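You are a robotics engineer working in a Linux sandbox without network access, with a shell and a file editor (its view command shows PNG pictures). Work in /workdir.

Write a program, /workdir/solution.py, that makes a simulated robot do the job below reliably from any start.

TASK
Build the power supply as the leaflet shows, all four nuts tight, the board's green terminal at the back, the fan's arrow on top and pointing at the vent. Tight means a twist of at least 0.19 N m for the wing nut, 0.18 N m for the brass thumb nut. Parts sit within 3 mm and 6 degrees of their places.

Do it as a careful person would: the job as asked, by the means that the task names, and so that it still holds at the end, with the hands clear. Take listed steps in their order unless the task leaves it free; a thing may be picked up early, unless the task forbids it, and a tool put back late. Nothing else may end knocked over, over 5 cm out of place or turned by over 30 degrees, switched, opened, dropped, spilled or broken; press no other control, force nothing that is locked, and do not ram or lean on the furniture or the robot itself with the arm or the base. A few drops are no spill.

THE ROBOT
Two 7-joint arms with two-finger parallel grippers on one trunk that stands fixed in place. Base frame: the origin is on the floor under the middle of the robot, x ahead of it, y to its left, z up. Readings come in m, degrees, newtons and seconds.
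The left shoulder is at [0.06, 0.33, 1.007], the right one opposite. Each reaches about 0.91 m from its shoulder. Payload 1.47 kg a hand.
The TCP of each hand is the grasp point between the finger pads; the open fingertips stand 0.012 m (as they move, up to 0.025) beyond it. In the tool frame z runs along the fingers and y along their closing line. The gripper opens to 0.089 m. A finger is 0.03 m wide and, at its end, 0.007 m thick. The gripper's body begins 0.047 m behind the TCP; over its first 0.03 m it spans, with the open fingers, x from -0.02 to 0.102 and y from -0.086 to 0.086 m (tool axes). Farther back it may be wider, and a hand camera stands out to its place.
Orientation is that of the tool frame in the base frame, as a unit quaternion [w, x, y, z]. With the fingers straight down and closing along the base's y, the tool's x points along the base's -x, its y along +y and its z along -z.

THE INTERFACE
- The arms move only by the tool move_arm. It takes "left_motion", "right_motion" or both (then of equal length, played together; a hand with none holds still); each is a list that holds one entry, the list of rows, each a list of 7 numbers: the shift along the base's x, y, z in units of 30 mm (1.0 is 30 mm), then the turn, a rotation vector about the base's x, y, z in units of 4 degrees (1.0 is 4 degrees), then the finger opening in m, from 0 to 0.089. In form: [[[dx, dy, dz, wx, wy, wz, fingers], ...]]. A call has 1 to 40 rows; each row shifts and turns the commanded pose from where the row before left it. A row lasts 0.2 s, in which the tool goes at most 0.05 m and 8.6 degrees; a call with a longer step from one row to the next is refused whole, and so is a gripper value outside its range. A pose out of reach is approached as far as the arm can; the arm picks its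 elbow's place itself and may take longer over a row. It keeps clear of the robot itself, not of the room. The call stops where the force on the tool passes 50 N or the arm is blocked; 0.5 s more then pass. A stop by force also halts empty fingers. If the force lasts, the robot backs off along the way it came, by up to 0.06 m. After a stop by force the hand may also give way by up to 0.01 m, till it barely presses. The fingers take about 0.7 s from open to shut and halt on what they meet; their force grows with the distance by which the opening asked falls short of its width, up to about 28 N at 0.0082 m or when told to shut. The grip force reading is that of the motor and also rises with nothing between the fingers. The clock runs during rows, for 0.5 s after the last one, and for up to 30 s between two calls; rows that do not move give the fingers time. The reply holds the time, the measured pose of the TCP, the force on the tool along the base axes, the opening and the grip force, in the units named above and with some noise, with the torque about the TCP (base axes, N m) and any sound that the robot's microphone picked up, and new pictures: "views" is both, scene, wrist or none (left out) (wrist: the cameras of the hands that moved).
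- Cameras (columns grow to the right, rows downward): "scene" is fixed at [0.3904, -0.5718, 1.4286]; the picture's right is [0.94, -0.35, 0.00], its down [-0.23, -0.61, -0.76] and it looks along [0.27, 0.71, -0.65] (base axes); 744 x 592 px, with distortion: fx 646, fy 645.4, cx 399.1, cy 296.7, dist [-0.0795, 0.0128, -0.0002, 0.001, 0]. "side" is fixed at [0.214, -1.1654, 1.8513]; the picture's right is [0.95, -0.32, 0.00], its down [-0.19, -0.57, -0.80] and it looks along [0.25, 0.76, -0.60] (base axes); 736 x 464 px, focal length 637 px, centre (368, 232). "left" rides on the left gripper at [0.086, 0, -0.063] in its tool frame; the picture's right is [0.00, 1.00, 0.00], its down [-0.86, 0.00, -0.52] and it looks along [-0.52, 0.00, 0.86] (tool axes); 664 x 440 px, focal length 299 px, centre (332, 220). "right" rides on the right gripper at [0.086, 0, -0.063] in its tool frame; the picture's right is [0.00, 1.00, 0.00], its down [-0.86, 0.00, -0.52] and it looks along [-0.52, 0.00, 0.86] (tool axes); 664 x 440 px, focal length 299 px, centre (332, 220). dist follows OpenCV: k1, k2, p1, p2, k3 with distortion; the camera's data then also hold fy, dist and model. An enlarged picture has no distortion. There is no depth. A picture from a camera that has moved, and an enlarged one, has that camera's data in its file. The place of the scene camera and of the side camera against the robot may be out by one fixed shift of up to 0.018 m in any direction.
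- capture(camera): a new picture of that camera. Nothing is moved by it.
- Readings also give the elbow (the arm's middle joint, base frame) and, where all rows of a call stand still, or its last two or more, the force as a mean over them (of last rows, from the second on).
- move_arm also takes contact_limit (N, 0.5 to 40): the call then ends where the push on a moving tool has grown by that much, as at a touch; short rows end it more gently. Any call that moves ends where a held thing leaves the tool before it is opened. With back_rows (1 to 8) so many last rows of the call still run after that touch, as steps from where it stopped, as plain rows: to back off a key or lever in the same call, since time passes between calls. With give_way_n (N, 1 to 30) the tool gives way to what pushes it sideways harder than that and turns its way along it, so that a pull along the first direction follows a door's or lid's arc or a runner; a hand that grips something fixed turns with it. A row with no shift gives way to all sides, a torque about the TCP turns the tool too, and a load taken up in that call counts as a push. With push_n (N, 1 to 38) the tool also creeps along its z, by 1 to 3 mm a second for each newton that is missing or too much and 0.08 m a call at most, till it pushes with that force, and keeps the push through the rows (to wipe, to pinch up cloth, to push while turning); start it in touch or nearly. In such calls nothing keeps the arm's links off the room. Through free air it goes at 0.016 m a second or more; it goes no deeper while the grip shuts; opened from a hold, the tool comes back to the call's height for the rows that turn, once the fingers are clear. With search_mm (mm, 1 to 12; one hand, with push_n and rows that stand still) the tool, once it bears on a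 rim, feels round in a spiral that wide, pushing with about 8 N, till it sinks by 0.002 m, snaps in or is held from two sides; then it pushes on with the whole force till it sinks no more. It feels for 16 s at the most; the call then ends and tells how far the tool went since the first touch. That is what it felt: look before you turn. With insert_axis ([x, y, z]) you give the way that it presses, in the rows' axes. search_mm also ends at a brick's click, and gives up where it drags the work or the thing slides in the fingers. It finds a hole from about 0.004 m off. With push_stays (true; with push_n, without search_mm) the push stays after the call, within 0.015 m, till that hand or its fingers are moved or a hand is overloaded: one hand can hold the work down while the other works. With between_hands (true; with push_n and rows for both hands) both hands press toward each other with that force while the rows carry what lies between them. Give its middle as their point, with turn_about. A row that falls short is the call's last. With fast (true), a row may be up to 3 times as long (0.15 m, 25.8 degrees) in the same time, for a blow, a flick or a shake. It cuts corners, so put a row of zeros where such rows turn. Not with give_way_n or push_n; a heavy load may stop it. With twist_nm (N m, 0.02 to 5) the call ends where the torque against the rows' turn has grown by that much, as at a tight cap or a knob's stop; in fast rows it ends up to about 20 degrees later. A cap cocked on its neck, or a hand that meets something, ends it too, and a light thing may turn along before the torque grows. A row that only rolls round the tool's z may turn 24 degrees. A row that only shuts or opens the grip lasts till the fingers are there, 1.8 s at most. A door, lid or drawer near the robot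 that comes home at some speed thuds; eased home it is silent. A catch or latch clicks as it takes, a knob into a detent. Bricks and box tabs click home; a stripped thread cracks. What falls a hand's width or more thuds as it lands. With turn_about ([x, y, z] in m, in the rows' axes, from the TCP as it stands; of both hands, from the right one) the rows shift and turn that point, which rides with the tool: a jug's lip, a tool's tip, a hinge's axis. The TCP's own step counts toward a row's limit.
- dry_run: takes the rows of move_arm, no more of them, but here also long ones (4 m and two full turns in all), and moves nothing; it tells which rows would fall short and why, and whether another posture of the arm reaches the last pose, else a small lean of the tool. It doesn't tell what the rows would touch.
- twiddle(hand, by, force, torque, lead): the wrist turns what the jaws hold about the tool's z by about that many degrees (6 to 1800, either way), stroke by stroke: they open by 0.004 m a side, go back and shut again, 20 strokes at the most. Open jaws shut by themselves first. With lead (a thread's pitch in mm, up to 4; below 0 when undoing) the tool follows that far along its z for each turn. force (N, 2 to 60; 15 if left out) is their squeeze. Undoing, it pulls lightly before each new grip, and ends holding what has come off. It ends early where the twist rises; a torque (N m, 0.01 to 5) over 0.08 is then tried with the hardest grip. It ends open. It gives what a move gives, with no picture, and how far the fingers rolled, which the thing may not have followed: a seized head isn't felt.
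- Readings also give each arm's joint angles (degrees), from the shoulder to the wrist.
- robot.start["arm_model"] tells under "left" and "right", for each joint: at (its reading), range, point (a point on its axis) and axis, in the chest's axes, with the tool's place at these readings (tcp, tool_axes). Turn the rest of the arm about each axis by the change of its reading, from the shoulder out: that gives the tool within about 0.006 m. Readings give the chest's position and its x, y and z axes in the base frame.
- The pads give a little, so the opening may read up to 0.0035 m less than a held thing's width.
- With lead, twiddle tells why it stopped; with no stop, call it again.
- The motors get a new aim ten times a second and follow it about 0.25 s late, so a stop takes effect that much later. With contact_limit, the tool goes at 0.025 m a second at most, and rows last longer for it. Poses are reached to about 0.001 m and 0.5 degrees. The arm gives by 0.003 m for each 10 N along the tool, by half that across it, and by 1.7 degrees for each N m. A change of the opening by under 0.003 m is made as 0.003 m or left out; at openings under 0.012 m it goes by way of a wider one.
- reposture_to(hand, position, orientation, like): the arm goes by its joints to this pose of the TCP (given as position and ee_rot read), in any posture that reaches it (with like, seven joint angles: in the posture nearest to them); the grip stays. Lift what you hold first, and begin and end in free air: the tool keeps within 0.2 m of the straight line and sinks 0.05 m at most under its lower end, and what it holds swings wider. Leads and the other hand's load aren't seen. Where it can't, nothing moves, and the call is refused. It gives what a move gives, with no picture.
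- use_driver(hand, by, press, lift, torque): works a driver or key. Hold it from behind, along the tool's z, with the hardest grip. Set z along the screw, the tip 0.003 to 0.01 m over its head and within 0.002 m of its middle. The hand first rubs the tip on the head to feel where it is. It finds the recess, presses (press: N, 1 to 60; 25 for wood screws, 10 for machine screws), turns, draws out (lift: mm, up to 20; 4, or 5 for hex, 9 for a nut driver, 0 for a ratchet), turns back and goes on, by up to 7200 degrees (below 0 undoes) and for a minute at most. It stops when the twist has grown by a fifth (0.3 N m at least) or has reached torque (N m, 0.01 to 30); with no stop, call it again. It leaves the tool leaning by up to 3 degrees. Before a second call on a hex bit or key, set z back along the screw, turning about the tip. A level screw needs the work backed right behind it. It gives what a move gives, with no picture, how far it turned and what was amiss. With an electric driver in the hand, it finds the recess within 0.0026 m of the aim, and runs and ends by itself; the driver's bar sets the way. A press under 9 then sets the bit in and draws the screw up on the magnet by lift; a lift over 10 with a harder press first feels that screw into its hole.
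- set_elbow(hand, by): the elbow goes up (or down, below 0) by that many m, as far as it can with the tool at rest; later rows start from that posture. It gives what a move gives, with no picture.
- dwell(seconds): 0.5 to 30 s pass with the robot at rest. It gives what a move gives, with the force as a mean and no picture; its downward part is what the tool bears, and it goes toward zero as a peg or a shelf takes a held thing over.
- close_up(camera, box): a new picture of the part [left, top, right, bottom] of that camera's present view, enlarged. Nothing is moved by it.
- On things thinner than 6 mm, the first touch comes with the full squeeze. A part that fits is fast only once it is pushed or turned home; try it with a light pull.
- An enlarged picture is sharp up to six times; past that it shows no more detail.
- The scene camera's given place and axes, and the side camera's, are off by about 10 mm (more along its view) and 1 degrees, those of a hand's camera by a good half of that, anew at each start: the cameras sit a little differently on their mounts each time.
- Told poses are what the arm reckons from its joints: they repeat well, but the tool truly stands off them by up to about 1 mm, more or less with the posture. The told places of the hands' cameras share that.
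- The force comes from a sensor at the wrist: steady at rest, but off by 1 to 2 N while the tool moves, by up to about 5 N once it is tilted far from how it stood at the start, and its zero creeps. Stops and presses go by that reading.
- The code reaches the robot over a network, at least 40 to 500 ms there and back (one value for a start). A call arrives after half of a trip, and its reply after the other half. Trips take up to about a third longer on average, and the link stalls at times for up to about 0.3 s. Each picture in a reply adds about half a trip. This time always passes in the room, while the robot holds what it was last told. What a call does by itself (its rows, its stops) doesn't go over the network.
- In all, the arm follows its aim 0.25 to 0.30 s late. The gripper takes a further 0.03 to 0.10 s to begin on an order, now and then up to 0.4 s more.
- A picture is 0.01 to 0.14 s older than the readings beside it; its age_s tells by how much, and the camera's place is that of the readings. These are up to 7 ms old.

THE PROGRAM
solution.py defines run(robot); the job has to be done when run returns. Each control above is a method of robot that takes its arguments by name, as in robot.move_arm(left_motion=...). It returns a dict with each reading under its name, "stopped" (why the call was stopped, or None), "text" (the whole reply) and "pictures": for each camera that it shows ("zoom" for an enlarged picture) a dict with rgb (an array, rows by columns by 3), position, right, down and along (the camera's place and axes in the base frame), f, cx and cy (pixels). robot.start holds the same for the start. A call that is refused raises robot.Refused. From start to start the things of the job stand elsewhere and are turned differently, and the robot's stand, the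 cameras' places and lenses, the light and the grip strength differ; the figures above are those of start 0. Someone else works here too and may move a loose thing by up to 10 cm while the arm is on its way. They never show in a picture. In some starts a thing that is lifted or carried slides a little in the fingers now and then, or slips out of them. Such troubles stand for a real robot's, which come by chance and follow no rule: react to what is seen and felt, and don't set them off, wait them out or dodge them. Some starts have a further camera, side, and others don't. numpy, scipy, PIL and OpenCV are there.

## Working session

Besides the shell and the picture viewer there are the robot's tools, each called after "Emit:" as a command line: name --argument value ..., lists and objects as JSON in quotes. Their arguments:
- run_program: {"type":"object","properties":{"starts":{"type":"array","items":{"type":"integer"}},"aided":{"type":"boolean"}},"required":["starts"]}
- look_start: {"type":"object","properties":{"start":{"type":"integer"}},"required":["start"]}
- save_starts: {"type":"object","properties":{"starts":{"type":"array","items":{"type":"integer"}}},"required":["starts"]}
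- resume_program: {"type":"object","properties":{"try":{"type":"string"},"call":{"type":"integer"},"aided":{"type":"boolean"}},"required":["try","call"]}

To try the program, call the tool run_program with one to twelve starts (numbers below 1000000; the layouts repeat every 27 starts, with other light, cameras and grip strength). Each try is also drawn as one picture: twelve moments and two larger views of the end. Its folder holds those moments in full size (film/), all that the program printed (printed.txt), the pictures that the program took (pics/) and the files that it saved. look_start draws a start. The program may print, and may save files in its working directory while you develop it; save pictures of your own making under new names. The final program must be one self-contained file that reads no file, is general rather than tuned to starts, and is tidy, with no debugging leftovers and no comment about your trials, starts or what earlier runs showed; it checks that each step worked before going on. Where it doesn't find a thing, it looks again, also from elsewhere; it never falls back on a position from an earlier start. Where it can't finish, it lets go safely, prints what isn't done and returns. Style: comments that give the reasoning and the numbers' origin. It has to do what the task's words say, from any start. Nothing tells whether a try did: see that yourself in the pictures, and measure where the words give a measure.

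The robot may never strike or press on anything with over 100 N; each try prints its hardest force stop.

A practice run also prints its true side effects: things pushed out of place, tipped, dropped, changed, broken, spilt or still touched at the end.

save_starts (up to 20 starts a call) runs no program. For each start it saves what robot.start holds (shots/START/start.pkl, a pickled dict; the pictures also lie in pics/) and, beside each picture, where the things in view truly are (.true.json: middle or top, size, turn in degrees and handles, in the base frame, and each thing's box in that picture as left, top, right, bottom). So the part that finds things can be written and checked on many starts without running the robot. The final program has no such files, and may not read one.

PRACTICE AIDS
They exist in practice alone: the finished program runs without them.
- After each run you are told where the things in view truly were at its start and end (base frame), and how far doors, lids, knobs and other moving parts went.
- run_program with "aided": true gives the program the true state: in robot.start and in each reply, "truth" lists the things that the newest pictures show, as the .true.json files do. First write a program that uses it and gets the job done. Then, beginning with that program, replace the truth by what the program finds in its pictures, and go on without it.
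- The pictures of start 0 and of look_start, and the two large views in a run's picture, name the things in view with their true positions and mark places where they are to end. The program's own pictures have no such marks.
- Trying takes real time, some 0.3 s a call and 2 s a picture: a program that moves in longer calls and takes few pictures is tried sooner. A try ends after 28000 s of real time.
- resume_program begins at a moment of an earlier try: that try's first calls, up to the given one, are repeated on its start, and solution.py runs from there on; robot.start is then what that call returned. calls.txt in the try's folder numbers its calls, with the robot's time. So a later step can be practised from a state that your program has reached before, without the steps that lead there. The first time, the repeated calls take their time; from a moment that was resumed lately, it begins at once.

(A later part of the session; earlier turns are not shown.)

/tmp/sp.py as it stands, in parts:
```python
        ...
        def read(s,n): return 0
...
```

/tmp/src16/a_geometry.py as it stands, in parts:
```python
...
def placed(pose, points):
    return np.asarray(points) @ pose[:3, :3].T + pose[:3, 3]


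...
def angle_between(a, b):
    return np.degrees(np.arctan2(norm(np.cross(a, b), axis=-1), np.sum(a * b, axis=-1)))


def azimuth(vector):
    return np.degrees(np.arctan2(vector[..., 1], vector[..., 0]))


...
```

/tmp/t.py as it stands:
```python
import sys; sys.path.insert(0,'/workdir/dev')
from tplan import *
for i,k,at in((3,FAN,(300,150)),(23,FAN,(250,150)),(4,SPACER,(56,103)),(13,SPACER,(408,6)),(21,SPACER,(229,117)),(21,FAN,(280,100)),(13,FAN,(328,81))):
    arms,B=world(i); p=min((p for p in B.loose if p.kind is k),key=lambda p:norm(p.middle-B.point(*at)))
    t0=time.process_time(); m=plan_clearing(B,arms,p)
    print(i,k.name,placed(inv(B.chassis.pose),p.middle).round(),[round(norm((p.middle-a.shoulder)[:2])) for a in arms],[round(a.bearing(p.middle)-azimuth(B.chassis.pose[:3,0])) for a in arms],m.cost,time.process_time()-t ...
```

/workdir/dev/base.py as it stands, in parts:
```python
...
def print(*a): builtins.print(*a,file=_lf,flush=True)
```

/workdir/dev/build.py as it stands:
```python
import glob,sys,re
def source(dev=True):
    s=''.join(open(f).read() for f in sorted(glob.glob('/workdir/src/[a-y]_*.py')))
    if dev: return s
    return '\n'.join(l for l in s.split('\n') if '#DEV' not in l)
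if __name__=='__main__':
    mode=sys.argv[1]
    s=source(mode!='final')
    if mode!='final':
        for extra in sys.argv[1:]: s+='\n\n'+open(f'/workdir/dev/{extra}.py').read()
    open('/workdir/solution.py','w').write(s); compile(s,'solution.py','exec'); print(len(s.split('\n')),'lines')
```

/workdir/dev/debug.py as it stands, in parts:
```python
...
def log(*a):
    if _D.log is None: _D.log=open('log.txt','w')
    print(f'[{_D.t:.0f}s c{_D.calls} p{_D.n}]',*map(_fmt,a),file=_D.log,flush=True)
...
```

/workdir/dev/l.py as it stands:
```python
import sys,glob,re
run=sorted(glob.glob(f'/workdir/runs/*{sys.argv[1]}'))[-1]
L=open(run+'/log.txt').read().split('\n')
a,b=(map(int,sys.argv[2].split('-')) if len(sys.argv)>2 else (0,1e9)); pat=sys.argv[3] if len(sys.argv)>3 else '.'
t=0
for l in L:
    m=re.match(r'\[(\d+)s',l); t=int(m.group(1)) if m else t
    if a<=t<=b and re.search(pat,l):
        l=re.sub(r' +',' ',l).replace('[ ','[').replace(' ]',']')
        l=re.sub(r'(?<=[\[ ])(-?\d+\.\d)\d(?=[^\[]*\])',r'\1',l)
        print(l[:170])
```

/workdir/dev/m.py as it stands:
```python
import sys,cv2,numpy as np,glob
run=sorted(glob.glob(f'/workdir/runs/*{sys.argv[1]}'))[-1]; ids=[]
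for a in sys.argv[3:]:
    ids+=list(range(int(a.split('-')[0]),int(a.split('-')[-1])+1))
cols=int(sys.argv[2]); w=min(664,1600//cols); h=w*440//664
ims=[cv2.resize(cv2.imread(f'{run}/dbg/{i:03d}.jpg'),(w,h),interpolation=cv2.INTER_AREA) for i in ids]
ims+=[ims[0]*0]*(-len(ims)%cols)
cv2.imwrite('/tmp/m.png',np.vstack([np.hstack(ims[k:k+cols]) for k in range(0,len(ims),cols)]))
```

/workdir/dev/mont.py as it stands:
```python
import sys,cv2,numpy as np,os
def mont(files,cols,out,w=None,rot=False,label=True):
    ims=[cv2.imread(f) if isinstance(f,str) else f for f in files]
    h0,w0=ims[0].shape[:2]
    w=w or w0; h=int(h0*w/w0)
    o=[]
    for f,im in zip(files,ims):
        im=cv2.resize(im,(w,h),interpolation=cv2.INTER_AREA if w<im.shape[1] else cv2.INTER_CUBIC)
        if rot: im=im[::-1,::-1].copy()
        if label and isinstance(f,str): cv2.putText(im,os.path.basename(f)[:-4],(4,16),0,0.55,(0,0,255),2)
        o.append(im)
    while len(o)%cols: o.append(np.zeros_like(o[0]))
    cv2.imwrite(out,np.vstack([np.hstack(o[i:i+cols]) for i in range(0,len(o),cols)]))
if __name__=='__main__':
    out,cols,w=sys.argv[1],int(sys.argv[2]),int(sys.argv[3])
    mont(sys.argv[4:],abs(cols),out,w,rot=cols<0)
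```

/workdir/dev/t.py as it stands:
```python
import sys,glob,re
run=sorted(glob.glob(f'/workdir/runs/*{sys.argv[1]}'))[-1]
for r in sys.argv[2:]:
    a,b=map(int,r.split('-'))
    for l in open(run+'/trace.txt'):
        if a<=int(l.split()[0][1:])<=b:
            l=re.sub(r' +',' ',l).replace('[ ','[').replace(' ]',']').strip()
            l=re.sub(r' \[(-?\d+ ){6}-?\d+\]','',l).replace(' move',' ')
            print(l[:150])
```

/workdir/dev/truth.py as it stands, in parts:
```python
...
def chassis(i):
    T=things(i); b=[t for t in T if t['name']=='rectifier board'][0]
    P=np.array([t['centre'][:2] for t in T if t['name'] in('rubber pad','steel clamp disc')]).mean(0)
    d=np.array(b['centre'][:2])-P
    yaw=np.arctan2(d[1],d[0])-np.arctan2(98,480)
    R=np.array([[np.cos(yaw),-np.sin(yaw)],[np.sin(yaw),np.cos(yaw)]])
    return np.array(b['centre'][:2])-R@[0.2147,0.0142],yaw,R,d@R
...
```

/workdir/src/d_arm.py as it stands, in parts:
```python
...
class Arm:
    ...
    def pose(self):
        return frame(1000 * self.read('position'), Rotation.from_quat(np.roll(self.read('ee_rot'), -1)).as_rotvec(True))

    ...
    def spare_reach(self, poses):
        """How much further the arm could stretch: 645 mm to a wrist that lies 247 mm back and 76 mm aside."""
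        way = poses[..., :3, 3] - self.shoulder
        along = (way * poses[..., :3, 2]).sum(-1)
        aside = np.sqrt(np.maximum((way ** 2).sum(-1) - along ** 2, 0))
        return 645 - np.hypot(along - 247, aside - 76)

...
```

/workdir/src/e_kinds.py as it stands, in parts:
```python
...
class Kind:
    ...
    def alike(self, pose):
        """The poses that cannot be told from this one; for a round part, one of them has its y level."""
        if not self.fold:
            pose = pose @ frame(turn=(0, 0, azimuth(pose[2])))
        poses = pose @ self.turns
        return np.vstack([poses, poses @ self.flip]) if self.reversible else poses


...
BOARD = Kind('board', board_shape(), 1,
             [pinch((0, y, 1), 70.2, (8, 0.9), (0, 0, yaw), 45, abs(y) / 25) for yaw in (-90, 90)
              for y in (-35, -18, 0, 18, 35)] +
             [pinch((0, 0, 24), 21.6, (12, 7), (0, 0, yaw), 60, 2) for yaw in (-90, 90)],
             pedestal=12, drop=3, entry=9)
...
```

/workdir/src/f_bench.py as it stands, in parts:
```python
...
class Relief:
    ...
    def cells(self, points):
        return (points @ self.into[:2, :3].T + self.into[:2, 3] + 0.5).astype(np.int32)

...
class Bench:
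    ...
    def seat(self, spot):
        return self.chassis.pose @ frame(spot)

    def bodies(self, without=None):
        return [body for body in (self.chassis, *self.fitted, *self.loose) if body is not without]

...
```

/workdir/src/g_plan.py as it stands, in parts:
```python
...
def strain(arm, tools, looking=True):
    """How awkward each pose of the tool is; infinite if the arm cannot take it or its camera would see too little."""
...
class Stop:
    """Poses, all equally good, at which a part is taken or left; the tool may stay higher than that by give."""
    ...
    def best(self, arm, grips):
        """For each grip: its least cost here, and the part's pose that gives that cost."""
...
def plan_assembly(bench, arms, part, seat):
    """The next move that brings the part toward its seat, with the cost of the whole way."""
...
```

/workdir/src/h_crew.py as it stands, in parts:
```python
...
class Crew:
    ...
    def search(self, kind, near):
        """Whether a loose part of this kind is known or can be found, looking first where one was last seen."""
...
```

```bash
cd /workdir; cat > dev/ck.py <<'E'
import sys; sys.path.insert(0,'/workdir/dev')
from lib import *
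import lib
exec(open('/workdir/dev/debug.py').read().split('def _named')[1].split('START=')[0].join(['def _named','']),vars(lib))
lib._D=SimpleNamespace()
_restore=lib.restore; lib.checkpoint=lib.log
def ck(run,n=None):
    run=sorted(glob.glob(f'/workdir/runs/*{run}'))[-1]
    p=f'{run}/ck/{n}.pkl' if n else sorted(glob.glob(f'{run}/ck/*.pkl'),key=os.path.getmtime)[-1]
    return _restore(p,None)
def show(B,extra=()):
    m=B.relief(B.bodies()).maps[0]; im=cv2.applyColorMap(np.uint8(np.clip((m-735)*3,0,255)),cv2.COLORMAP_TURBO)
    R=B.relief([])
    for p in extra:
        for c in R.cells(np.atleast_2d(p)): cv2.circle(im,tuple(map(int,c)),1,(255,255,255),-1)
    cv2.imwrite('/tmp/m.png',im[::-1][250:750,200:1200])
def listing(B):
    for p in B.loose: print(p.kind.name,placed(inv(B.chassis.pose),p.middle).round(1),'tilt',round(angle_between(Z,p.pose[:3,2]),1),'yaw',round(azimuth((inv(B.chassis.pose)@p.pose)[:,0])),p.raised,round(getattr(p,'share',0),2))
E
cat > /tmp/a.py <<'E'
import sys; sys.path.insert(0,'/workdir/dev')
from ck import *
f=ck('017_start136',204); B=f.bench; listing(B); show(B)
part=[p for p in B.loose if p.kind is BOARD][0]
relief=B.relief(B.bodies(without=part)); seat=B.seat((58,0,14))
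src=Stop(BOARD.alike(part.pose),relief,taking=True); goal=Stop(BOARD.alike(seat),relief,3,final=True)
print(part.middle)
for arm in f.arms:
    a=src.best(arm,BOARD.grips)[0]; b=goal.best(arm,BOARD.grips)[0]
    tools=part.pose@BOARD.grips.tool
    print(arm.side,np.isfinite(a).sum(),np.isfinite(b).sum(),np.isfinite(a+b).sum(),np.isfinite(strain(arm,tools)).sum(), arm.spare_reach(tools).max())
print(plan_assembly(B,f.arms,part,seat).cost)
E
python /tmp/a.py
```

```text
rubber pad [-215.6 -130.7    4.7] tilt 0.5 yaw 93 11 0.92
steel disc [-216.1  -40.8    4. ] tilt 1.1 yaw 92 11 0.92
steel disc [-315.9  -40.8    4.6] tilt 2.6 yaw 93 11 0.8
wing nut [ -63.3 -143.6   -1.2] tilt 89.6 yaw -19 0 0.76
wing nut [ -34.3 -189.4   -1.3] tilt 90.1 yaw -96 0 0.83
rubber pad [-315.6 -129.9    4.4] tilt 0.4 yaw 85 11 0.86
transformer [-419.2  -89.3    1.3] tilt 16.1 yaw 94 0 0.71
transformer [-417.4   74.4    2. ] tilt 16.7 yaw 99 0 0.64
board [214.8  15.1  20.4] tilt 0.3 yaw 0 12 0.94
fan [290.9  17.1  21.7] tilt 0.2 yaw -158 0 0.95
thumb nut [ 186.1 -214.6   -6.4] tilt 90.0 yaw -2 0 0.88
board [215.2  15.1  20.4] tilt 0.4 yaw 0 12 0.94
thumb nut [  44.9 -155.8    3.9] tilt 89.7 yaw -53 0 0.85
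[ 699.89 -295.32  780.39]
right 0 273 0 307 266.80864771674305
left 0 185 0 0 -29.138667422231947
inf
```

View /tmp/m.png

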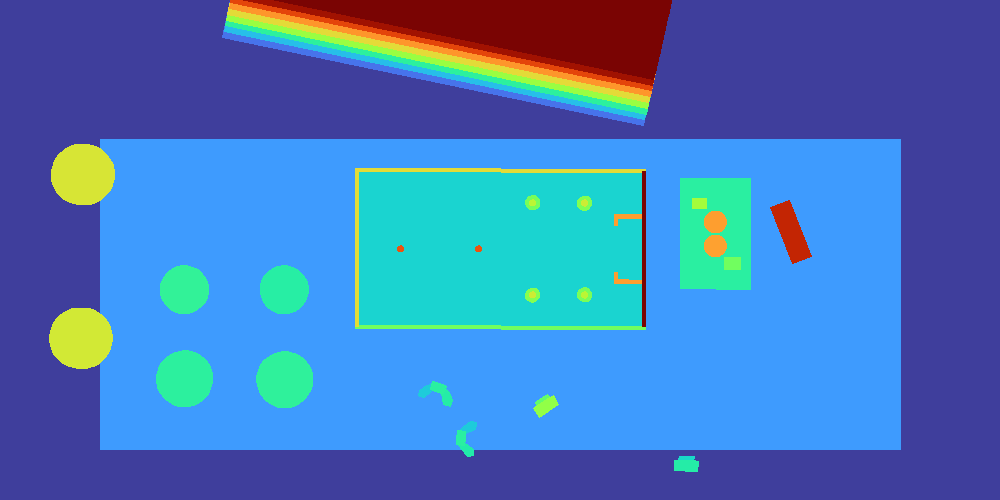

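```bash
cd /workdir; python dev/l.py 017_start142 1130-1420 'plan|examine True|take|grip|TROU|lower' | cut -c1-150 | head -60
```

```text
[1131s c725 p108] lower [0.3 -0.1 0.8] [-0.8 0.4 0.6] stopped in row 5 (
[1132s c726 p108] take wing nut width 35.58 23.40 force [-4.8 -0.2 11.5]
[1138s c730 p109] grip wing nut 10 0.19 0.07 [-5.5 0. -4.7] [-0. 0.0 0.]
[1141s c732 p110] lower [-0.7 -1.3 7.8] [-1.1 1.3 -1.9] stopped in row 3 (
[1146s c737 p111] TROUBLE the wing nut is not where it was
[1156s c744 p114] examine True wing nut 0.90 74.51 [155.3 -130.0 -2.8] tilt 118.45 0 TRUE[0.9 0.7 -0.1] t118 y-95.0
[1156s c745 p115] examine True thumb nut 0.58 29.00 [65.4 -80.0 22.9] tilt 55.71 0 TRUE[24.8 41.1 -0.7] t0 y-147.0
[1156s c745 p116] plan wing nut left 13.90 final False give 5 grip [35.5] [1.0] tilt 0 0 spare 188.90
[1194s c749 p116] examine True wing nut 0.83 60.43 [155.5 -129.8 -3.0] tilt 119.66 0 TRUE[0.7 0.8 0.2] t118 y-95.0
[1194s c749 p117] plan wing nut left 12.54 final False give 5 grip [35.5] [1.1] tilt 0 0 spare 195.15
[1225s c753 p117] lower [-0.1 -0.1 -0.4] [-0.4 0.7 0.2] None
[1227s c754 p117] take wing nut width 35.51 36.00 force [-1. 0.9 2.6]
[1230s c757 p117] grip wing nut 0 0.69 0.69 [-0.5 0.1 0.6] [0.1 0.4 -0.1]
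[1235s c760 p118] lower [0.0 -0.3 0.1] [-0.1 0.5 -0.1] None
[1240s c765 p118] examine True wing nut 0.79 49.15 [150.5 -168.9 -3.8] tilt 123.75 0 TRUE[0.8 -0.3 1.] t118 y-125.0
[1240s c765 p119] plan wing nut left 12.70 final False give 5 grip [35.5] [1.2] tilt 0 0 spare 228.94
[1263s c767 p119] examine True wing nut 0.83 60.88 [150.6 -168.8 -3.9] tilt 120.63 0 TRUE[0.6 -0.2 1.1] t118 y-125.0
[1263s c767 p120] plan wing nut left 12.64 final False give 5 grip [35.5] [1.1] tilt 0 0 spare 228.67
[1294s c771 p120] lower [-0.0 -0.0 0.1] [-0.3 0.8 0.2] None
[1296s c772 p120] take wing nut width 35.54 35.70 force [-0.4 1.6 2.2]
[1298s c775 p120] grip wing nut 0 0.67 0.67 [-0.5 0. 0.4] [-0.4 -0.7 0.6]
[1302s c778 p121] lower [0.0 -0.4 0.0] [-0.1 0.7 -0.2] None
[1307s c783 p121] examine True wing nut 0.84 65.29 [151.8 -168.0 -3.6] tilt 120.55 0 TRUE[0.6 0.8 0.7] t118 y-127.0
[1307s c783 p122] plan wing nut left 17.64 final False give 3 grip [35.5] [3.5] tilt -1 30 spare 207.90
[1317s c785 p122] examine True wing nut 0.80 60.86 [150.9 -168.5 -4.7] tilt 117.91 0 TRUE[1.3 -0. 1.9] t118 y-127.0
[1317s c785 p123] plan wing nut left 13.39 final False give 5 grip [35.6] [1.6] tilt 0 0 spare 231.55
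[1347s c789 p123] lower [0.0 -0.2 0.7] [-0.5 0.8 -0.1] None
[1348s c790 p123] take wing nut width 35.61 36.00 force [-0.6 0.9 1.9]
[1351s c793 p123] grip wing nut 0 0.70 0.70 [0.4 0.1 0.4] [-0.1 -0.0 0.2]
[1356s c797 p124] lower [0.1 -0.5 0.4] [-0.3 0.8 -0.3] None
[1361s c802 p124] examine True wing nut 0.87 68.09 [152.4 -168.2 -3.3] tilt 120.96 0 TRUE[0.6 0.4 0.4] t118 y-127.0
[1361s c802 p125] plan wing nut left 15.52 final False give 3 grip [35.5] [1.4] tilt -1 30 spare 207.67
[1371s c804 p125] examine True wing nut 0.79 58.63 [151.5 -168.8 -4.9] tilt 117.80 0 TRUE[1.5 -0.4 2.] t118 y-127.0
[1371s c804 p126] plan wing nut left 13.69 final False give 5 grip [35.6] [2.0] tilt 0 0 spare 211.80
[1406s c811 p126] lower [-0.3 -0.3 0.1] [-0.5 1.4 0.3] None
[1407s c812 p126] take wing nut width 35.60 36.00 force [0.2 -0.1 2.2]
[1410s c815 p126] grip wing nut 0 0.72 0.72 [-0.2 0.0 -0.3] [-0.3 0.2 0.7]
[1417s c821 p127] lower [0.6 0.3 0.2] [-0.4 1.2 -0.4] None
```

```bash
cd /workdir; python dev/m.py 017_start142 4 110-125
```

```text
(no output)
```

View /tmp/m.png

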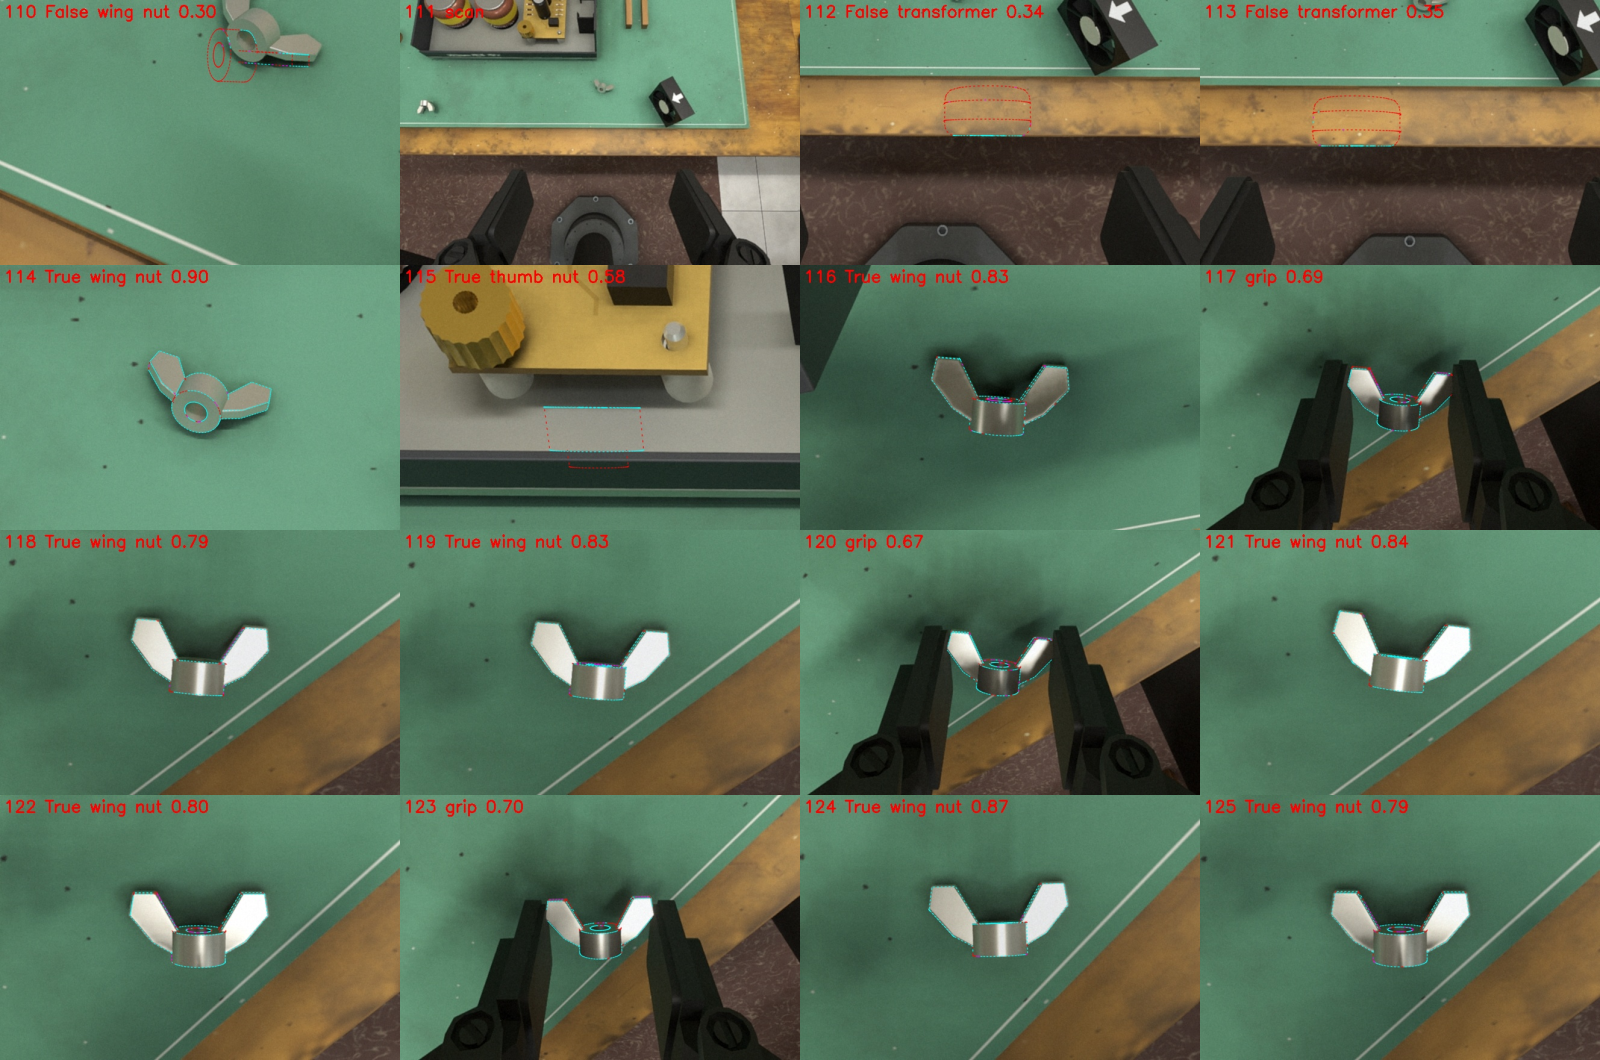

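```bash
cd /workdir; for s in 24 138 142 145 148 151 158 160; do echo "== $s"; python - <<E
import re
L=open('runs/017_start$s/log.txt').read().split('\n'); last=None; n=0
for i,l in enumerate(L):
    if ' plan ' in l: last=l
    if 'examine True' in l: ex=l
    if 'take wing nut' in l and 'width 14.00' not in l:
        n+=1
        if n>3 and $s==142: continue
        nx=[x for x in L[i+1:i+7] if 'grip wing' in x or 'TROUBLE' in x or 'examine' in x][:2]
        f=lambda s:re.sub(r' +',' ',s)
        print(l.split(']')[0][1:], f(re.search(r'(\[[^\]]*\] tilt \S+)',ex.split(']',1)[1]).group(1)), re.search(r'(left|right) \S+',last).group(0), re.search(r'give \d',last).group(0), re.search(r'tilt \S+ \S+',last).group(0), f(L[i-1].split('lower')[1]).split(']')[0]+']', f(l.split('width')[1]),'=>',*[ (re.search(r'grip wing nut (\d+ \S+)',x).group(1) if 'grip w' in x else x.split('TROUBLE')[1][:30] if 'TROU' in x else x.split()[4]+' '+re.search(r'tilt \S+',x).group(0)) for x in nx])
E
done; python dev/l.py 017_start156 196-282 'plan|examine True|take|grip|TROU|lower' | cut -c1-150 | head -20
```

```text
== 24
1589s c908 p93 [ -52.13 -199.02 -1.63] tilt 90.11 left 10.17 give 3 tilt 0 65  [0.45 0.09 0.01]  35.43 35.60 force [0.1 0.1 0.4] =>  the wing nut slipped out of t False tilt 0.01
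== 138
1300s c746 p145 [ -58.2 -115.75 -1.99] tilt 90.32 left 16.00 give 5 tilt 0 0  [-0.36 0.03 0.09]  29.31 9.20 force [-0.9 0.3 3.5] => 21 0.41 True tilt 90.01
1340s c770 p149 [ 110.48 -186.69 -1.53] tilt 90.37 left 12.03 give 3 tilt 0 65  [-0.07 -0.29 0.26]  34.87 35.20 force [-1.9 0.1 2.8] => 0 0.85 True tilt 0.85
1584s c901 p161 [ -83.42 -215.96 -15.05] tilt 83.82 right 25.49 give 5 tilt 65 65  [-0.48 -0.41 1.4 ]  28.89 8.00 force [-1.8 -0.2 7.1] => 9 0.23 True tilt 88.64
1630s c923 p165 [ 102.65 -181.31 -1.58] tilt 90.20 right 10.31 give 3 tilt 0 65  [-0.41 0.09 0.28]  35.58 36.00 force [-0.8 -0.8 2.7] => 0 0.87 True tilt 0.63
== 142
1132s c726 p108 [ -35.03 -132.99 -1.78] tilt 90.42 left 10.11 give 3 tilt 0 65  [ 0.36 -0.16 0.82]  35.58 23.40 force [-4.8 -0.2 11.5] => 10 0.19 False tilt 116.07
1227s c754 p117 [ 155.52 -129.85 -3.01] tilt 119.66 left 12.54 give 5 tilt 0 0  [-0.18 -0.13 -0.45]  35.51 36.00 force [-1. 0.9 2.6] => 0 0.69 True tilt 123.75
1296s c772 p120 [ 150.67 -168.82 -3.98] tilt 120.63 left 12.64 give 5 tilt 0 0  [-0.01 -0.08 0.16]  35.54 35.70 force [-0.4 1.6 2.2] => 0 0.67 True tilt 120.55
== 145
1093s c610 p85 [-147.77 -196.68 -1.83] tilt 90.21 left 9.39 give 3 tilt 0 65  [-0.02 0.71 0.39]  35.58 9.50 force [-0.9 -0.2 5.2] => 0 0.33 True tilt 43.26
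1356s c749 p101 [ 31.28 -215.04 -14.45] tilt 89.87 left 15.96 give 5 tilt 0 0  [-0.04 -0.13 1.54]  35.25 23.10 force [-0.1 -1.3 7.4] => 10 0.18 True tilt 90.02
1390s c771 p105 [ 77.45 -171.08 -2.18] tilt 90.15 left 8.50 give 3 tilt 0 65  [0.43 0.24 0.18]  35.58 36.00 force [-0.1 -0.1 2.9] => 0 0.86 True tilt 0.62
== 148
1749s c890 p122 [-127.03 -187.87 -1.8 ] tilt 90.19 left 9.90 give 3 tilt 0 65  [ 0.33 -0.96 0.67]  35.58 23.60 force [-4. -1. 12.9] => 12 0.29 True tilt 0.61
== 151
1114s c671 p96 [ -70.44 -179.43 -1.96] tilt 90.27 left 9.98 give 3 tilt 0 65  [0.28 0.37 0.45]  35.58 0.00 force [-1.3 0.8 5.7] =>  the fingers missed the wing n True tilt 89.99
1145s c688 p99 [ -64.69 -169.73 -1.91] tilt 89.91 left 11.81 give 3 tilt 0 65  [ 0.37 -0.2 -0.07]  34.87 35.20 force [ 0.6 -0.2 1.8] => 0 0.88 True tilt 0.86
1384s c817 p110 [-106.04 -211.59 -11.54] tilt 92.64 right 16.71 give 5 tilt 0 0  [-0.35 -0.11 -0.9 ]  29.90 29.60 force [0.7 0.7 3. ] => 13 0.87 True tilt 90.27
1430s c842 p113 [ 152.52 -167.24 -1.85] tilt 89.99 left 11.08 give 3 tilt 0 65  [ 0.43 0.32 -0.09]  34.87 35.20 force [1.5 1.1 2.3] => 0 0.81 True tilt 0.95
== 158
1026s c567 p87 [ -59.22 -162.53 -2.1 ] tilt 90.19 right 11.26 give 3 tilt 0 65  [0.23 0.36 0.46]  34.87 35.20 force [-0.2 -0.2 2.5] => 0 0.88 True tilt 0.66
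1253s c694 p95 [-120.12 -170.62 -2.08] tilt 90.55 left 11.24 give 3 tilt -1 65  [-0.36 -0.38 0.21]  34.87 35.20 force [-0.6 0.6 3. ] => 0 0.90 True tilt 0.58
== 160
995s c605 p93 [ -94.97 -176.41 -2.01] tilt 89.79 left 8.89 give 3 tilt 0 65  [ 0.38 -0.31 0.92]  35.58 9.20 force [-0.4 -0.4 0. ] => 0 0.24 True tilt 0.86
1083s c644 p107 [ -55.43 -158.28 0.09] tilt 0.50 right 16.47 give 5 tilt -10 -10  [-0.64 0.01 0.61]  35.43 3.10 force [-1. 1.3 3.3] => 16 0.36 True tilt 0.15
1340s c777 p119 [ -29.59 -178.8 -2.7 ] tilt 118.46 right 16.53 give 5 tilt 0 0  [-0.05 -0.41 0.45]  35.13 18.50 force [-0.7 0.1 3.3] => 13 0.32 True tilt 118.67
1411s c806 p124 [ 204.99 -147.33 -3.89] tilt 118.86 left 21.71 give 3 tilt 29 0  [0.24 0.06 0.87]  35.60 0.00 force [-1.3 1.1 7.8] =>  the fingers missed the wing n True tilt 90.02
1454s c826 p127 [ 214.15 -144.13 -2.35] tilt 90.29 right 11.50 give 3 tilt 0 65  [ 0.47 -0.12 0.41]  34.87 35.30 force [0.3 1.8 3.5] => 0 0.76 True tilt 0.77
[200s c91 p50] examine True spacer 0.99 49.58 [177.1 -74.2 -1.0] tilt 0.33 0 TRUE[-0. -1.5 -0.2] t0 y-41.0
[200s c91 p51] plan spacer left 1.86 final True give 12 grip [14.] [1.1] tilt 15 15 spare 45.54
[209s c95 p51] lower [0.1 -0.4 -0.3] [-0.2 -0.3 1.2] None
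[211s c96 p51] take spacer width 14.00 14.00 force [-0.2 0. 0.5]
[219s c99 p51] grip spacer 0 0.93 0.93 [0.1 0.0 0.0] [0.2 0.1 0.1]
[230s c106 p52] lower [0.2 0.2 21.8] [-0.7 0. 0.] stopped in row 6 (
[232s c109 p52] grip spacer 0 0.80 0.80 [-0.0 0. 0.] [0.0 0.0 0.0]
[246s c116 p53] lower [0.2 0.0 0.8] [-0.5 0.3 -0.2] None
[252s c121 p54] plan fan right 13.86 final False give 5 grip [20.] [0.7] tilt 25 25 spare 37.38
[264s c127 p55] TROUBLE the fan is not where it was
[264s c127 p55] plan spacer right 21.76 final False give 5 grip [14.0] [3.8] tilt 35 35 spare 18.81
[277s c129 p56] TROUBLE the spacer is not where it was
[280s c132 p57] examine True rubber pad 0.78 84.11 [235.2 105.1 4.7] tilt 0.07 11 TRUE[-335. 381.7 -0.8] t0 y-76.0
[280s c134 p59] examine True rubber pad 0.58 45.87 [234.0 105.6 -6.3] tilt 0.03 0 TRUE[-335.2 380.5 10.2] t0 y-76.0
[280s c136 p61] examine True spacer 0.70 19.61 [260.6 133.3 -12.1] tilt 80.26 0 TRUE[-21.4 28.9 -1.] t0 y-6.0
[280s c137 p62] examine True spacer 0.70 19.79 [208.5 131.1 -12.6] tilt 85.44 0 TRUE[-7.1 -21.3 -0.5] t0 y-6.0
[280s c139 p64] examine True spacer 0.72 19.91 [260.9 82.0 -0.5] tilt 86.87 0 TRUE[28.5 41.1 -12.6] t0 y-6.0
[280s c141 p67] TROUBLE there is no way to take the spacer
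[280s c141 p67] TROUBLE there is no way to take the spacer
[280s c141 p67] TROUBLE there is no way to take the spacer
```

```bash
cd /workdir; python dev/m.py 017_start156 4 50-57
```

```text
(no output)
```

View /tmp/m.png

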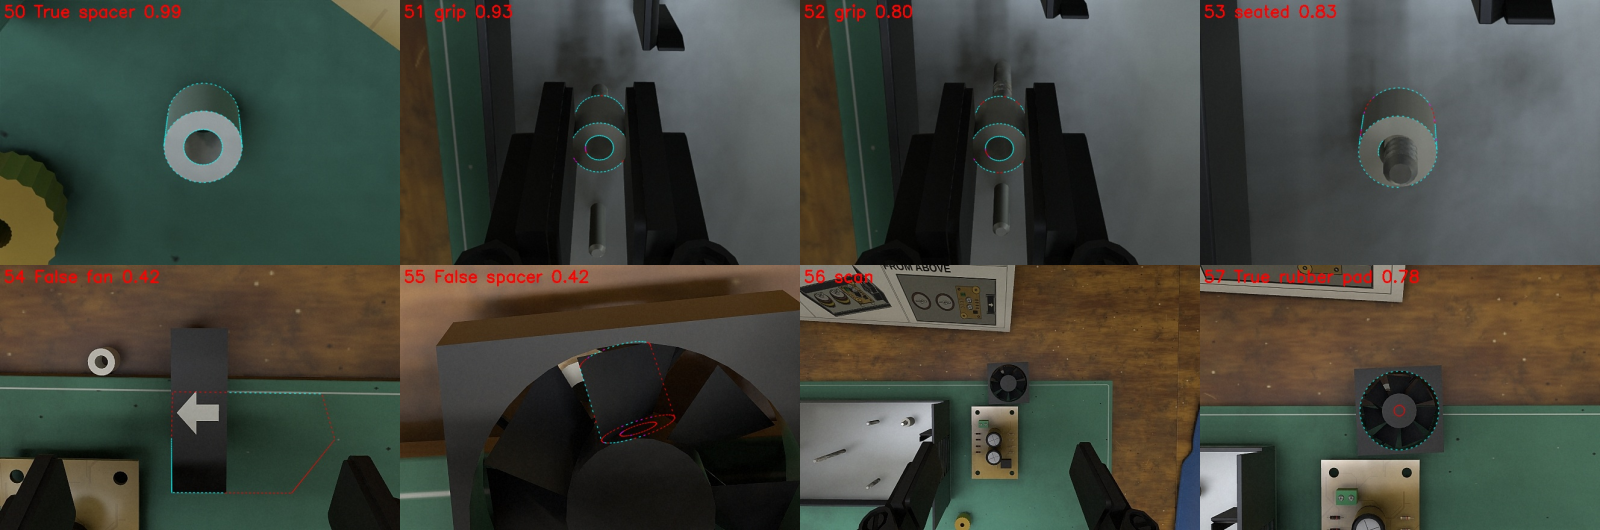

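```bash
cd /workdir; python dev/l.py 017_start138 1858-2133 'plan|examine True|take|grip|TROU|arrow|seated' | cut -c1-165 | head -34; python dev/l.py 017_start158 1440-1530 'plan|examine True|take|grip|TROU|arrow|seated' | cut -c1-165; python dev/l.py 017_start142 260-330 'plan|examine True|take|grip|TROU' | cut -c1-150;python dev/l.py 017_start142 425-470 'plan|examine True|take|grip|TROU' | cut -c1-150
```

```text
[1858s c1065 p175] seated wing nut 0.77 [0.1 -0.1 -0.6] yaw 81.58 TRUE[-0.1 -1.2 -0.7] t0 y172.0
[1878s c1075 p178] arrow [0. -73.5 0. -73.5 0. -24.5 -61.5 -135.] [849.2 -220.0 749.6 -43.5 82.8 42.3]
[1878s c1075 p178] TROUBLE there is no way to take the fan
[1885s c1080 p179] examine True fan 0.65 91.52 [308.5 149.2 -10.9] tilt 89.77 0 TRUE[1.1 0.6 0.3] t90 y-101.0
[1885s c1082 p181] examine True fan 0.70 96.05 [308.4 149.2 -10.7] tilt 90.89 0 TRUE[1.1 0.5 0.1] t90 y-101.0
[1929s c1094 p188] arrow [0. -73.5 -61.5 -135. -61.5 -86. 0. 0.] [841.3 -178.2 750.3 27.5 87.8 -27.3]
[1929s c1094 p188] TROUBLE there is no way to take the fan
[1947s c1102 p190] arrow [0. -24.5 0. -73.5 -61.5 -135. -123. -196.5] [848.7 -220.1 749.8 -42.4 82.9 43.4]
[1947s c1102 p190] plan fan right 19.23 final False give 5 grip [60.] [3.4] tilt 50 50 spare 30.27
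[1950s c1104 p190] examine True fan 0.78 116.84 [308.6 149.9 -10.7] tilt 89.88 0 TRUE[0.4 0.6 0.1] t90 y-101.0
[1950s c1104 p191] plan fan right 19.82 final False give 3 grip [60.] [3.5] tilt 60 60 spare 12.52
[1966s c1108 p191] examine True fan 0.81 107.39 [308.6 150.0 -10.4] tilt 89.96 0 TRUE[0.3 0.7 -0.2] t90 y-101.0
[1966s c1108 p192] plan fan right 18.31 final False give 3 grip [60.] [3.5] tilt 60 60 spare 12.64
[1988s c1116 p192] take fan width 60.00 60.00 force [-0.9 -0.9 3.2]
[1998s c1119 p192] grip fan 19 0.71 0.90 [-6.1 0.1 9.1] [-0.2 18.3 -0.0]
[2009s c1128 p193] examine True fan 0.83 126.53 [111.7 -172.9 0.9] tilt 91.28 0 TRUE[-0.1 0.3 0.5] t90 y-178.0
[2038s c1144 p198] arrow [0. -122.5 0. -122.5 0. -24.5 -61.5 -184.] [544.4 -28.3 762.1 -70.7 69.7 69.0]
[2038s c1144 p198] plan fan left 8.82 final False give 3 grip [60.] [1.0] tilt 61 -22 spare 215.49
[2049s c1150 p198] examine True fan 0.71 115.54 [110.6 -172.4 1.7] tilt 89.80 0 TRUE[-0.5 -0.9 -0.2] t90 y-178.0
[2049s c1150 p199] plan fan left 8.11 final False give 3 grip [60.] [1.0] tilt 60 -30 spare 215.73
[2063s c1158 p199] take fan width 60.00 60.00 force [0. -0.9 0.1]
[2070s c1161 p199] grip fan 3 0.91 0.69 [-1.3 0.0 1.8] [-0.1 2.8 -0.2]
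[2082s c1172 p200] examine True fan 0.73 103.06 [106.9 -173.0 21.7] tilt 0.44 0 TRUE[0.1 -0.5 -0.2] t0 y-150.0
[2082s c1172 p201] arrow [58.6 11.7 0. -24.5 0. -24.5 0. -24.5] [544.0 6.5 752.2 0.5 0.0 -150.3]
[2082s c1172 p201] plan fan right 3.64 final True give 18 grip [60.] [0.8] tilt 15 15 spare 187.25
[2095s c1178 p201] examine True fan 0.98 149.29 [107.7 -173.0 21.2] tilt 0.19 0 TRUE[0.1 0.3 0.2] t0 y-150.0
[2095s c1178 p202] plan fan right 2.17 final True give 18 grip [60.] [0.8] tilt 15 15 spare 185.19
[2105s c1183 p202] take fan width 60.00 60.00 force [-0.7 0. 1.5]
[2110s c1186 p202] grip fan 0 0.64 0.64 [-0.7 0.0 0.4] [-0.1 0.2 0.0]
[2129s c1198 p203] seated fan 0.62 [0.0 -0.0 -0.5] yaw -90.42 TRUE[0.1 -0.2 -1.3] t0 y-90.0
[1440s c795 p101] seated wing nut 0.82 [0.1 -0.2 -0.6] yaw -89.26 TRUE[0.5 -0.1 -0.6] t0 y1.0
[1455s c803 p104] arrow [73.5 0. 24.5 0. -37. -61.5 12. -61.5] [702.7 -351.4 749.5 111.9 -28.4 110.7]
[1455s c803 p104] TROUBLE there is no way to take the fan
[1473s c811 p106] arrow [73.5 0. 24.5 0. -12.5 -61.5 12. -61.5] [703.2 -351.1 749.9 111.5 -28.4 110.9]
[1473s c811 p106] plan fan right 12.05 final False give 3 grip [60.] [0.2] tilt 0 0 spare 32.87
[1492s c815 p106] examine True fan 0.69 89.50 [258.9 154.7 -11.5] tilt 91.93 0 TRUE[-0.3 0.6 0.8] t90 y145.0
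[1492s c815 p107] plan fan right 11.01 final False give 3 grip [60.] [0.5] tilt -2 0 spare 24.64
[1518s c823 p107] take fan width 60.00 60.10 force [1.2 0. 0.7]
[1526s c826 p107] grip fan 0 0.91 0.91 [-0.6 -0.1 -0.4] [0.8 1.8 0.2]
[265s c159 p53] take spacer width 14.00 13.60 force [0.1 -0.3 0.1]
[271s c162 p53] grip spacer 0 0.67 0.67 [-0.3 -0.0 -0.0] [-0.0 0.0 0.0]
[285s c172 p55] TROUBLE there is no way to take the spacer
[285s c172 p55] plan spacer left 3.64 final True give 12 grip [14.] [1.1] tilt 15 15 spare 166.22
[294s c176 p55] examine True spacer 1.00 49.71 [301.2 -159.2 -1.1] tilt 0.05 0 TRUE[0.1 0.5 -0.3] t0 y169.0
[294s c176 p56] plan spacer left 2.42 final True give 12 grip [14.] [1.1] tilt 15 15 spare 166.28
[303s c181 p56] take spacer width 14.00 13.30 force [0.5 0.3 0.2]
[309s c184 p56] grip spacer 0 0.73 0.73 [-0.3 0.0 0.1] [0.0 -0.0 0.0]
[323s c194 p58] plan spacer right 10.46 final True give 12 grip [14.] [2.8] tilt 60 60 spare 15.60
[425s c258 p66] take fan width 60.00 59.80 force [-0.2 0.5 0.1]
[431s c261 p66] grip fan 0 0.94 0.94 [-0.2 0.0 0.3] [-0.0 -0.1 0.2]
[443s c272 p67] examine True fan 0.99 144.68 [255.0 -168.6 21.2] tilt 0.04 0 TRUE[1. 0.1 0.3] t0 y132.0
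[443s c272 p68] TROUBLE there is no way to take the board
[443s c272 p68] plan board left 3.30 final True give 3 grip [21.6] [2.2] tilt 15 15 spare 94.05
[450s c276 p68] examine True board 0.92 397.65 [215.0 14.9 20.6] tilt 0.10 12 TRUE[0.3 0.4 -1.] t0 y-75.0
[450s c276 p69] plan board left 1.81 final True give 3 grip [21.6] [2.2] tilt 15 15 spare 92.69
[460s c282 p69] take board width 21.60 22.00 force [0. -0.1 0.]
[465s c285 p69] grip board 0 0.81 0.81 [-0.0 0.0 0.3] [0.0 -0.4 -0.0]
```

```bash
cd /workdir; python dev/l.py 017_start24 1660-1700 | cut -c1-150;  python dev/t.py 017_start24 955-1012 | cut -c1-105 | awk 'NR%2==0 || /stop/' | head -40
```

```text
[1662s c942 p103] start nut True 2.00 -3.40
[1669s c948 p103] seated wing nut 0.72 [-0.3 -0.2 5.1] yaw 56.98 TRUE[0.4 -0. 6.1] t0 y-33.0
[1669s c948 p104] CHECKPOINT 948 wing nut
[1669s c948 p104] strokes right 90 7.20 tilt 30 angle 30
[1681s c954 p104] chassis 0.95 [-0.9 0.1 1.1 -0.0 -0.0 0.1]
[1681s c955 p104] seated wing nut 0.84 [0.0 -0.1 5.4] yaw 57.21 TRUE[0.3 -1. 4.9] t0 y-33.0
[1681s c955 p105] strokes right 90 8.82 tilt 30 angle 30
[1693s c962 p105] lower [-0.2 -0.1 -0.1] [-0.1 0.4 -1.2] None
c957 1685.8 r  6 [731.1 4. 863.5] err [0.2 0.2 0.6] w45.1 g0.1 F [-0.1 0.4 -1.1] T [0. -0.08 -0.04]
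c959 1688.9 r  2 [730.7 3.9 839.4] err [-0.2 0.1 0.5] w45.1 g0.1 F [0. 0.4 -1.] T [-0.01 -0.06 -0.03]
c961 1691.2 r  2 [730.8 3.9 839.4] err [-0.1 0.1 0.5] w45.1 g0.1 F [0. 0.5 -1.] T [-0.03 -0.05 -0.04]
c963 1694.3 r  2 [730.7 3.6 832.9] err [-0.2 -0.2 -0.] w35.2 g23.7 F [-0.1 0.4 -1.2] T [0. -0.07 -0.04]
c965 1701.2 r  15 [739.4 1.3 832.8] err [-0.5 0.3 0.1] w3.3 g21.1 F [0.8 1.1 -1.4] T [0.05 -0.1 -0.1]
c967 1709.3 r  15 [739.7 1.3 833.3] err [-0.2 0.3 0.8] w35.2 g23.9 F [-0.6 0.4 -1.1] T [0.04 -0.07 -0.04]
c969 1716.9 r  15 [739.8 0.8 832.2] err [-0.1 -0.2 -0.] w3.3 g21.2 F [-0.6 -1.7 -1.1] T [0. -0.02 -0.03]
c971 1725.2 r  15 [739.8 1.3 832.1] err [-0.1 0.3 0.1] w35.2 g23.7 F [0.1 0.4 -1.2] T [0.01 -0.04 -0.03]
c973 1732.7 r  15 [739.7 1.1 832.3] err [-0.2 0.1 0.6] w3.3 g21.1 F [-0.6 0.3 -1.] T [0.03 -0.05 -0.07]
c975 1741.8 r  15 [739.6 -0.1 832.9] err [-0.3 -1.1 1.4] w34.8 g24.2 F [-1.4 -1.8 0.4] T [0.01 -0.05 -0.0
c977 1749.6 r  15 [739.7 1. 830.4] err [-0.2 0. -0.8] w3.3 g20.7 F [-1.2 0.5 -0.9] T [0.03 -0.06 -0.06]
c979 1759.3 r  15 [739.6 0.3 832.3] err [-0.3 -0.7 1.3] w34.8 g23.8 F [-0.9 -1.6 0.8] T [-0.02 0.01 -0.01
c981 1766.8 r  15 [740.1 1.1 830.6] err [0.2 0.1 -0.1] w3.3 g21.3 F [0. 1.3 -0.6] T [0.03 -0.03 0.]
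c983 1774.8 r  15 [739.7 1.1 830.4] err [-0.2 0.1 -0.1] w35.2 g23.5 F [0.2 0.5 -0.9] T [-0.04 -0.02 -0.02
c985 1782.4 r  15 [739.8 0.7 830.6] err [-0.1 -0.3 0.4] w3.3 g21.4 F [-0.1 0.5 -1.1] T [0. -0.02 -0.02]
c987 1790.2 r  15 [739.8 0.8 830.8] err [-0.1 -0.2 0.8] w35.2 g23.3 F [-0.4 0.4 -1.2] T [-0.01 -0.04 -0.0
c989 1797.7 r  15 [739.9 1.1 830.] err [0. 0.1 0.3] w3.3 g20.7 F [-0.3 0.6 -0.6] T [-0.03 -0.04 -0.04]
c991 1805.4 r  15 [739.8 0.1 830.1] err [-0.1 -0.9 0.6] w35.2 g23.9 F [0. -1.6 -1.] T [-0.01 -0.03 -0.02]
c993 1812.9 r  15 [739.3 0.1 829.1] err [-0.6 -0.9 -0.1] w3.3 g20.9 F [0.3 0.4 -0.8] T [-0.05 -0.05 -0.07
c995 1821.1 r  15 [739.8 0.7 830.1] err [-0.1 -0.3 1.1] w35.2 g23.7 F [0. 0.3 -1.1] T [0.01 -0.04 -0.04]
c997 1828.7 r  15 [739.8 0.4 829.] err [-0.1 -0.6 0.3] w3.3 g21.5 F [1.3 -0.8 -0.9] T [-0.01 -0.05 -0.02]
c999 1836.9 r  15 [739.6 1.4 829.3] err [-0.3 0.4 0.8] w35.2 g23.7 F [0.4 2.8 -0.9] T [0.07 -0.04 -0.05]
c1001 1844.6 r  15 [739.5 0.7 828.1] err [-0.4 -0.3 -0.1] w3.3 g21.5 F [-1.1 0.5 -0.8] T [-0.02 -0.03 -0.
c1003 1852.7 r  15 [739.6 1.3 828.6] err [-0.3 0.3 0.6] w35.2 g24.3 F [0. 0.5 -0.8] T [0.01 -0.05 -0.02]
c1005 1860.2 r  15 [739.6 0.8 828.] err [-0.3 -0.2 0.3] w3.3 g21.6 F [-0.2 0.4 -0.9] T [0. -0.02 -0.05]
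c1007 1870.0 r  15 [739.9 0.7 828.9] err [0. -0.3 1.4] w34.8 g24.1 F [-0.1 0.4 -1.] T [-0.01 -0.05 -0.03]
c1009 1877.7 r  15 [740. 0.6 827.1] err [0.1 -0.4 -0.1] w3.3 g21.1 F [1.2 0.1 -0.9] T [-0.02 -0.07 -0.04]
c1011 1882.8 r  2 [725.2 8.8 828.1] err [-0.4 -0.3 1.] w12.8 g0.0 F [-0.2 0.7 -0.8] T [-0.09 -0.08 -0.07]
```

```bash
cd /workdir; grep tighten runs/017_start24/log.txt | sed -n '7p' | cut -c1-250; python dev/t.py 017_start24 1011-1052 | sed -E 's/\[[^]]*\] err \[[^]]*\]//' | cut -c1-105 | awk 'NR%2==1'; grep -h "strokes" runs/017_*/log.txt | awk '{print $6,$8,$9}' | sort | uniq -c
```

```text
[1933s c1051 p105] tighten wing nut grip 24.3 35.20 height -0.29 max 0.32 n 35 0 6 9 7 7 6 11 11 9 15 15 20 21 19 17 19 15 14 20 18 17 2 10 9 9 7 6 6 4 3 3 -9 -17 -18 32
c1011 1882.8 r  2  w12.8 g0.0 F [-0.2 0.7 -0.8] T [-0.09 -0.08 -0.07]
c1013 1885.2 r dwel 0 [725.2 8.8 828.1] err w12.8 g0.1 F [-0.2 0.7 -0.7] T [-0.09 -0.09 -0.07]
c1015 1887.9 r  2  w3.3 g21.1 F [-0.4 -0.3 -0.5] T [-0.12 -0.05 -0.01]
c1017 1890.0 r  1  w3.3 g21.3 F [-0.4 -1.1 -0.9] T [-0.06 -0.17 0.03]
c1019 1891.9 r  1  w3.5 g20.9 F [0.5 -1.4 -0.9] T [-0.1 -0.13 0.01]
c1021 1893.8 r  1  w3.5 g21.1 F [0.4 -1.9 -0.7] T [-0.12 -0.15 0.05]
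c1023 1895.7 r  1  w3.5 g21.5 F [0.2 -2.5 0.3] T [-0.13 -0.08 0.08]
c1025 1897.6 r  1  w4.0 g21.3 F [-0.2 -2.5 -0.3] T [-0.11 -0.06 0.15]
c1027 1899.5 r  1  w4.0 g21.1 F [-2.9 -3.6 0.9] T [-0.15 -0.05 0.12]
c1029 1901.5 r  1  w4.4 g21.5 F [-3.7 -3.9 1.2] T [-0.14 0.01 0.11]
c1031 1903.4 r  1  w4.8 g21.8 F [-2.8 -4.1 0.4] T [-0.13 -0.11 0.1]
c1033 1905.3 r  1  w5.3 g22.6 F [-4.1 -5.5 1.1] T [-0.09 -0.04 0.15]
c1035 1911.8 r  15  w34.3 g23.7 F [1.4 2.6 -0.2] T [0. -0.08 -0.06]
c1037 1913.7 r  1  w9.2 g17.1 F [-18. -2.8 9.9] T [-0.57 -0.22 -0.19]
c1039 1915.8 r  1  w9.2 g23.7 F [-16.7 3. 6.9] T [0.01 0.14 0.16]
c1041 1917.6 r  1  w9.2 g24.1 F [-17.7 1.8 7.7] T [0.05 0.18 0.16]
c1043 1919.5 r  1  w8.8 g23.8 F [-17.5 1.7 7.1] T [0.09 0.1 0.12]
c1045 1921.4 r  1  w8.8 g24.0 F [-14.9 3.3 6.7] T [0.06 0.14 0.11]
c1047 1923.7 r  2  w6.4 g23.5 F [-12.5 2.2 5.3] T [0.04 0.12 -0.14]
c1049 1930.5 r  15  w35.2 g23.6 F [4.1 2. -0.9] T [0.08 0.14 0.]
c1051 1932.9 r dwel 0 [735.7 1.7 825.3] err w35.2 g24.3 F [2.7 1.3 -1.1] T [0.04 -0.18 0.2]
     10 120 tilt 0
      2 180 tilt -15
     22 180 tilt 0
     12 240 tilt 0
      1 45 tilt 15
      1 75 tilt 0
      4 75 tilt 15
      2 75 tilt 30
      2 90 tilt 15
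      4 90 tilt 30
```

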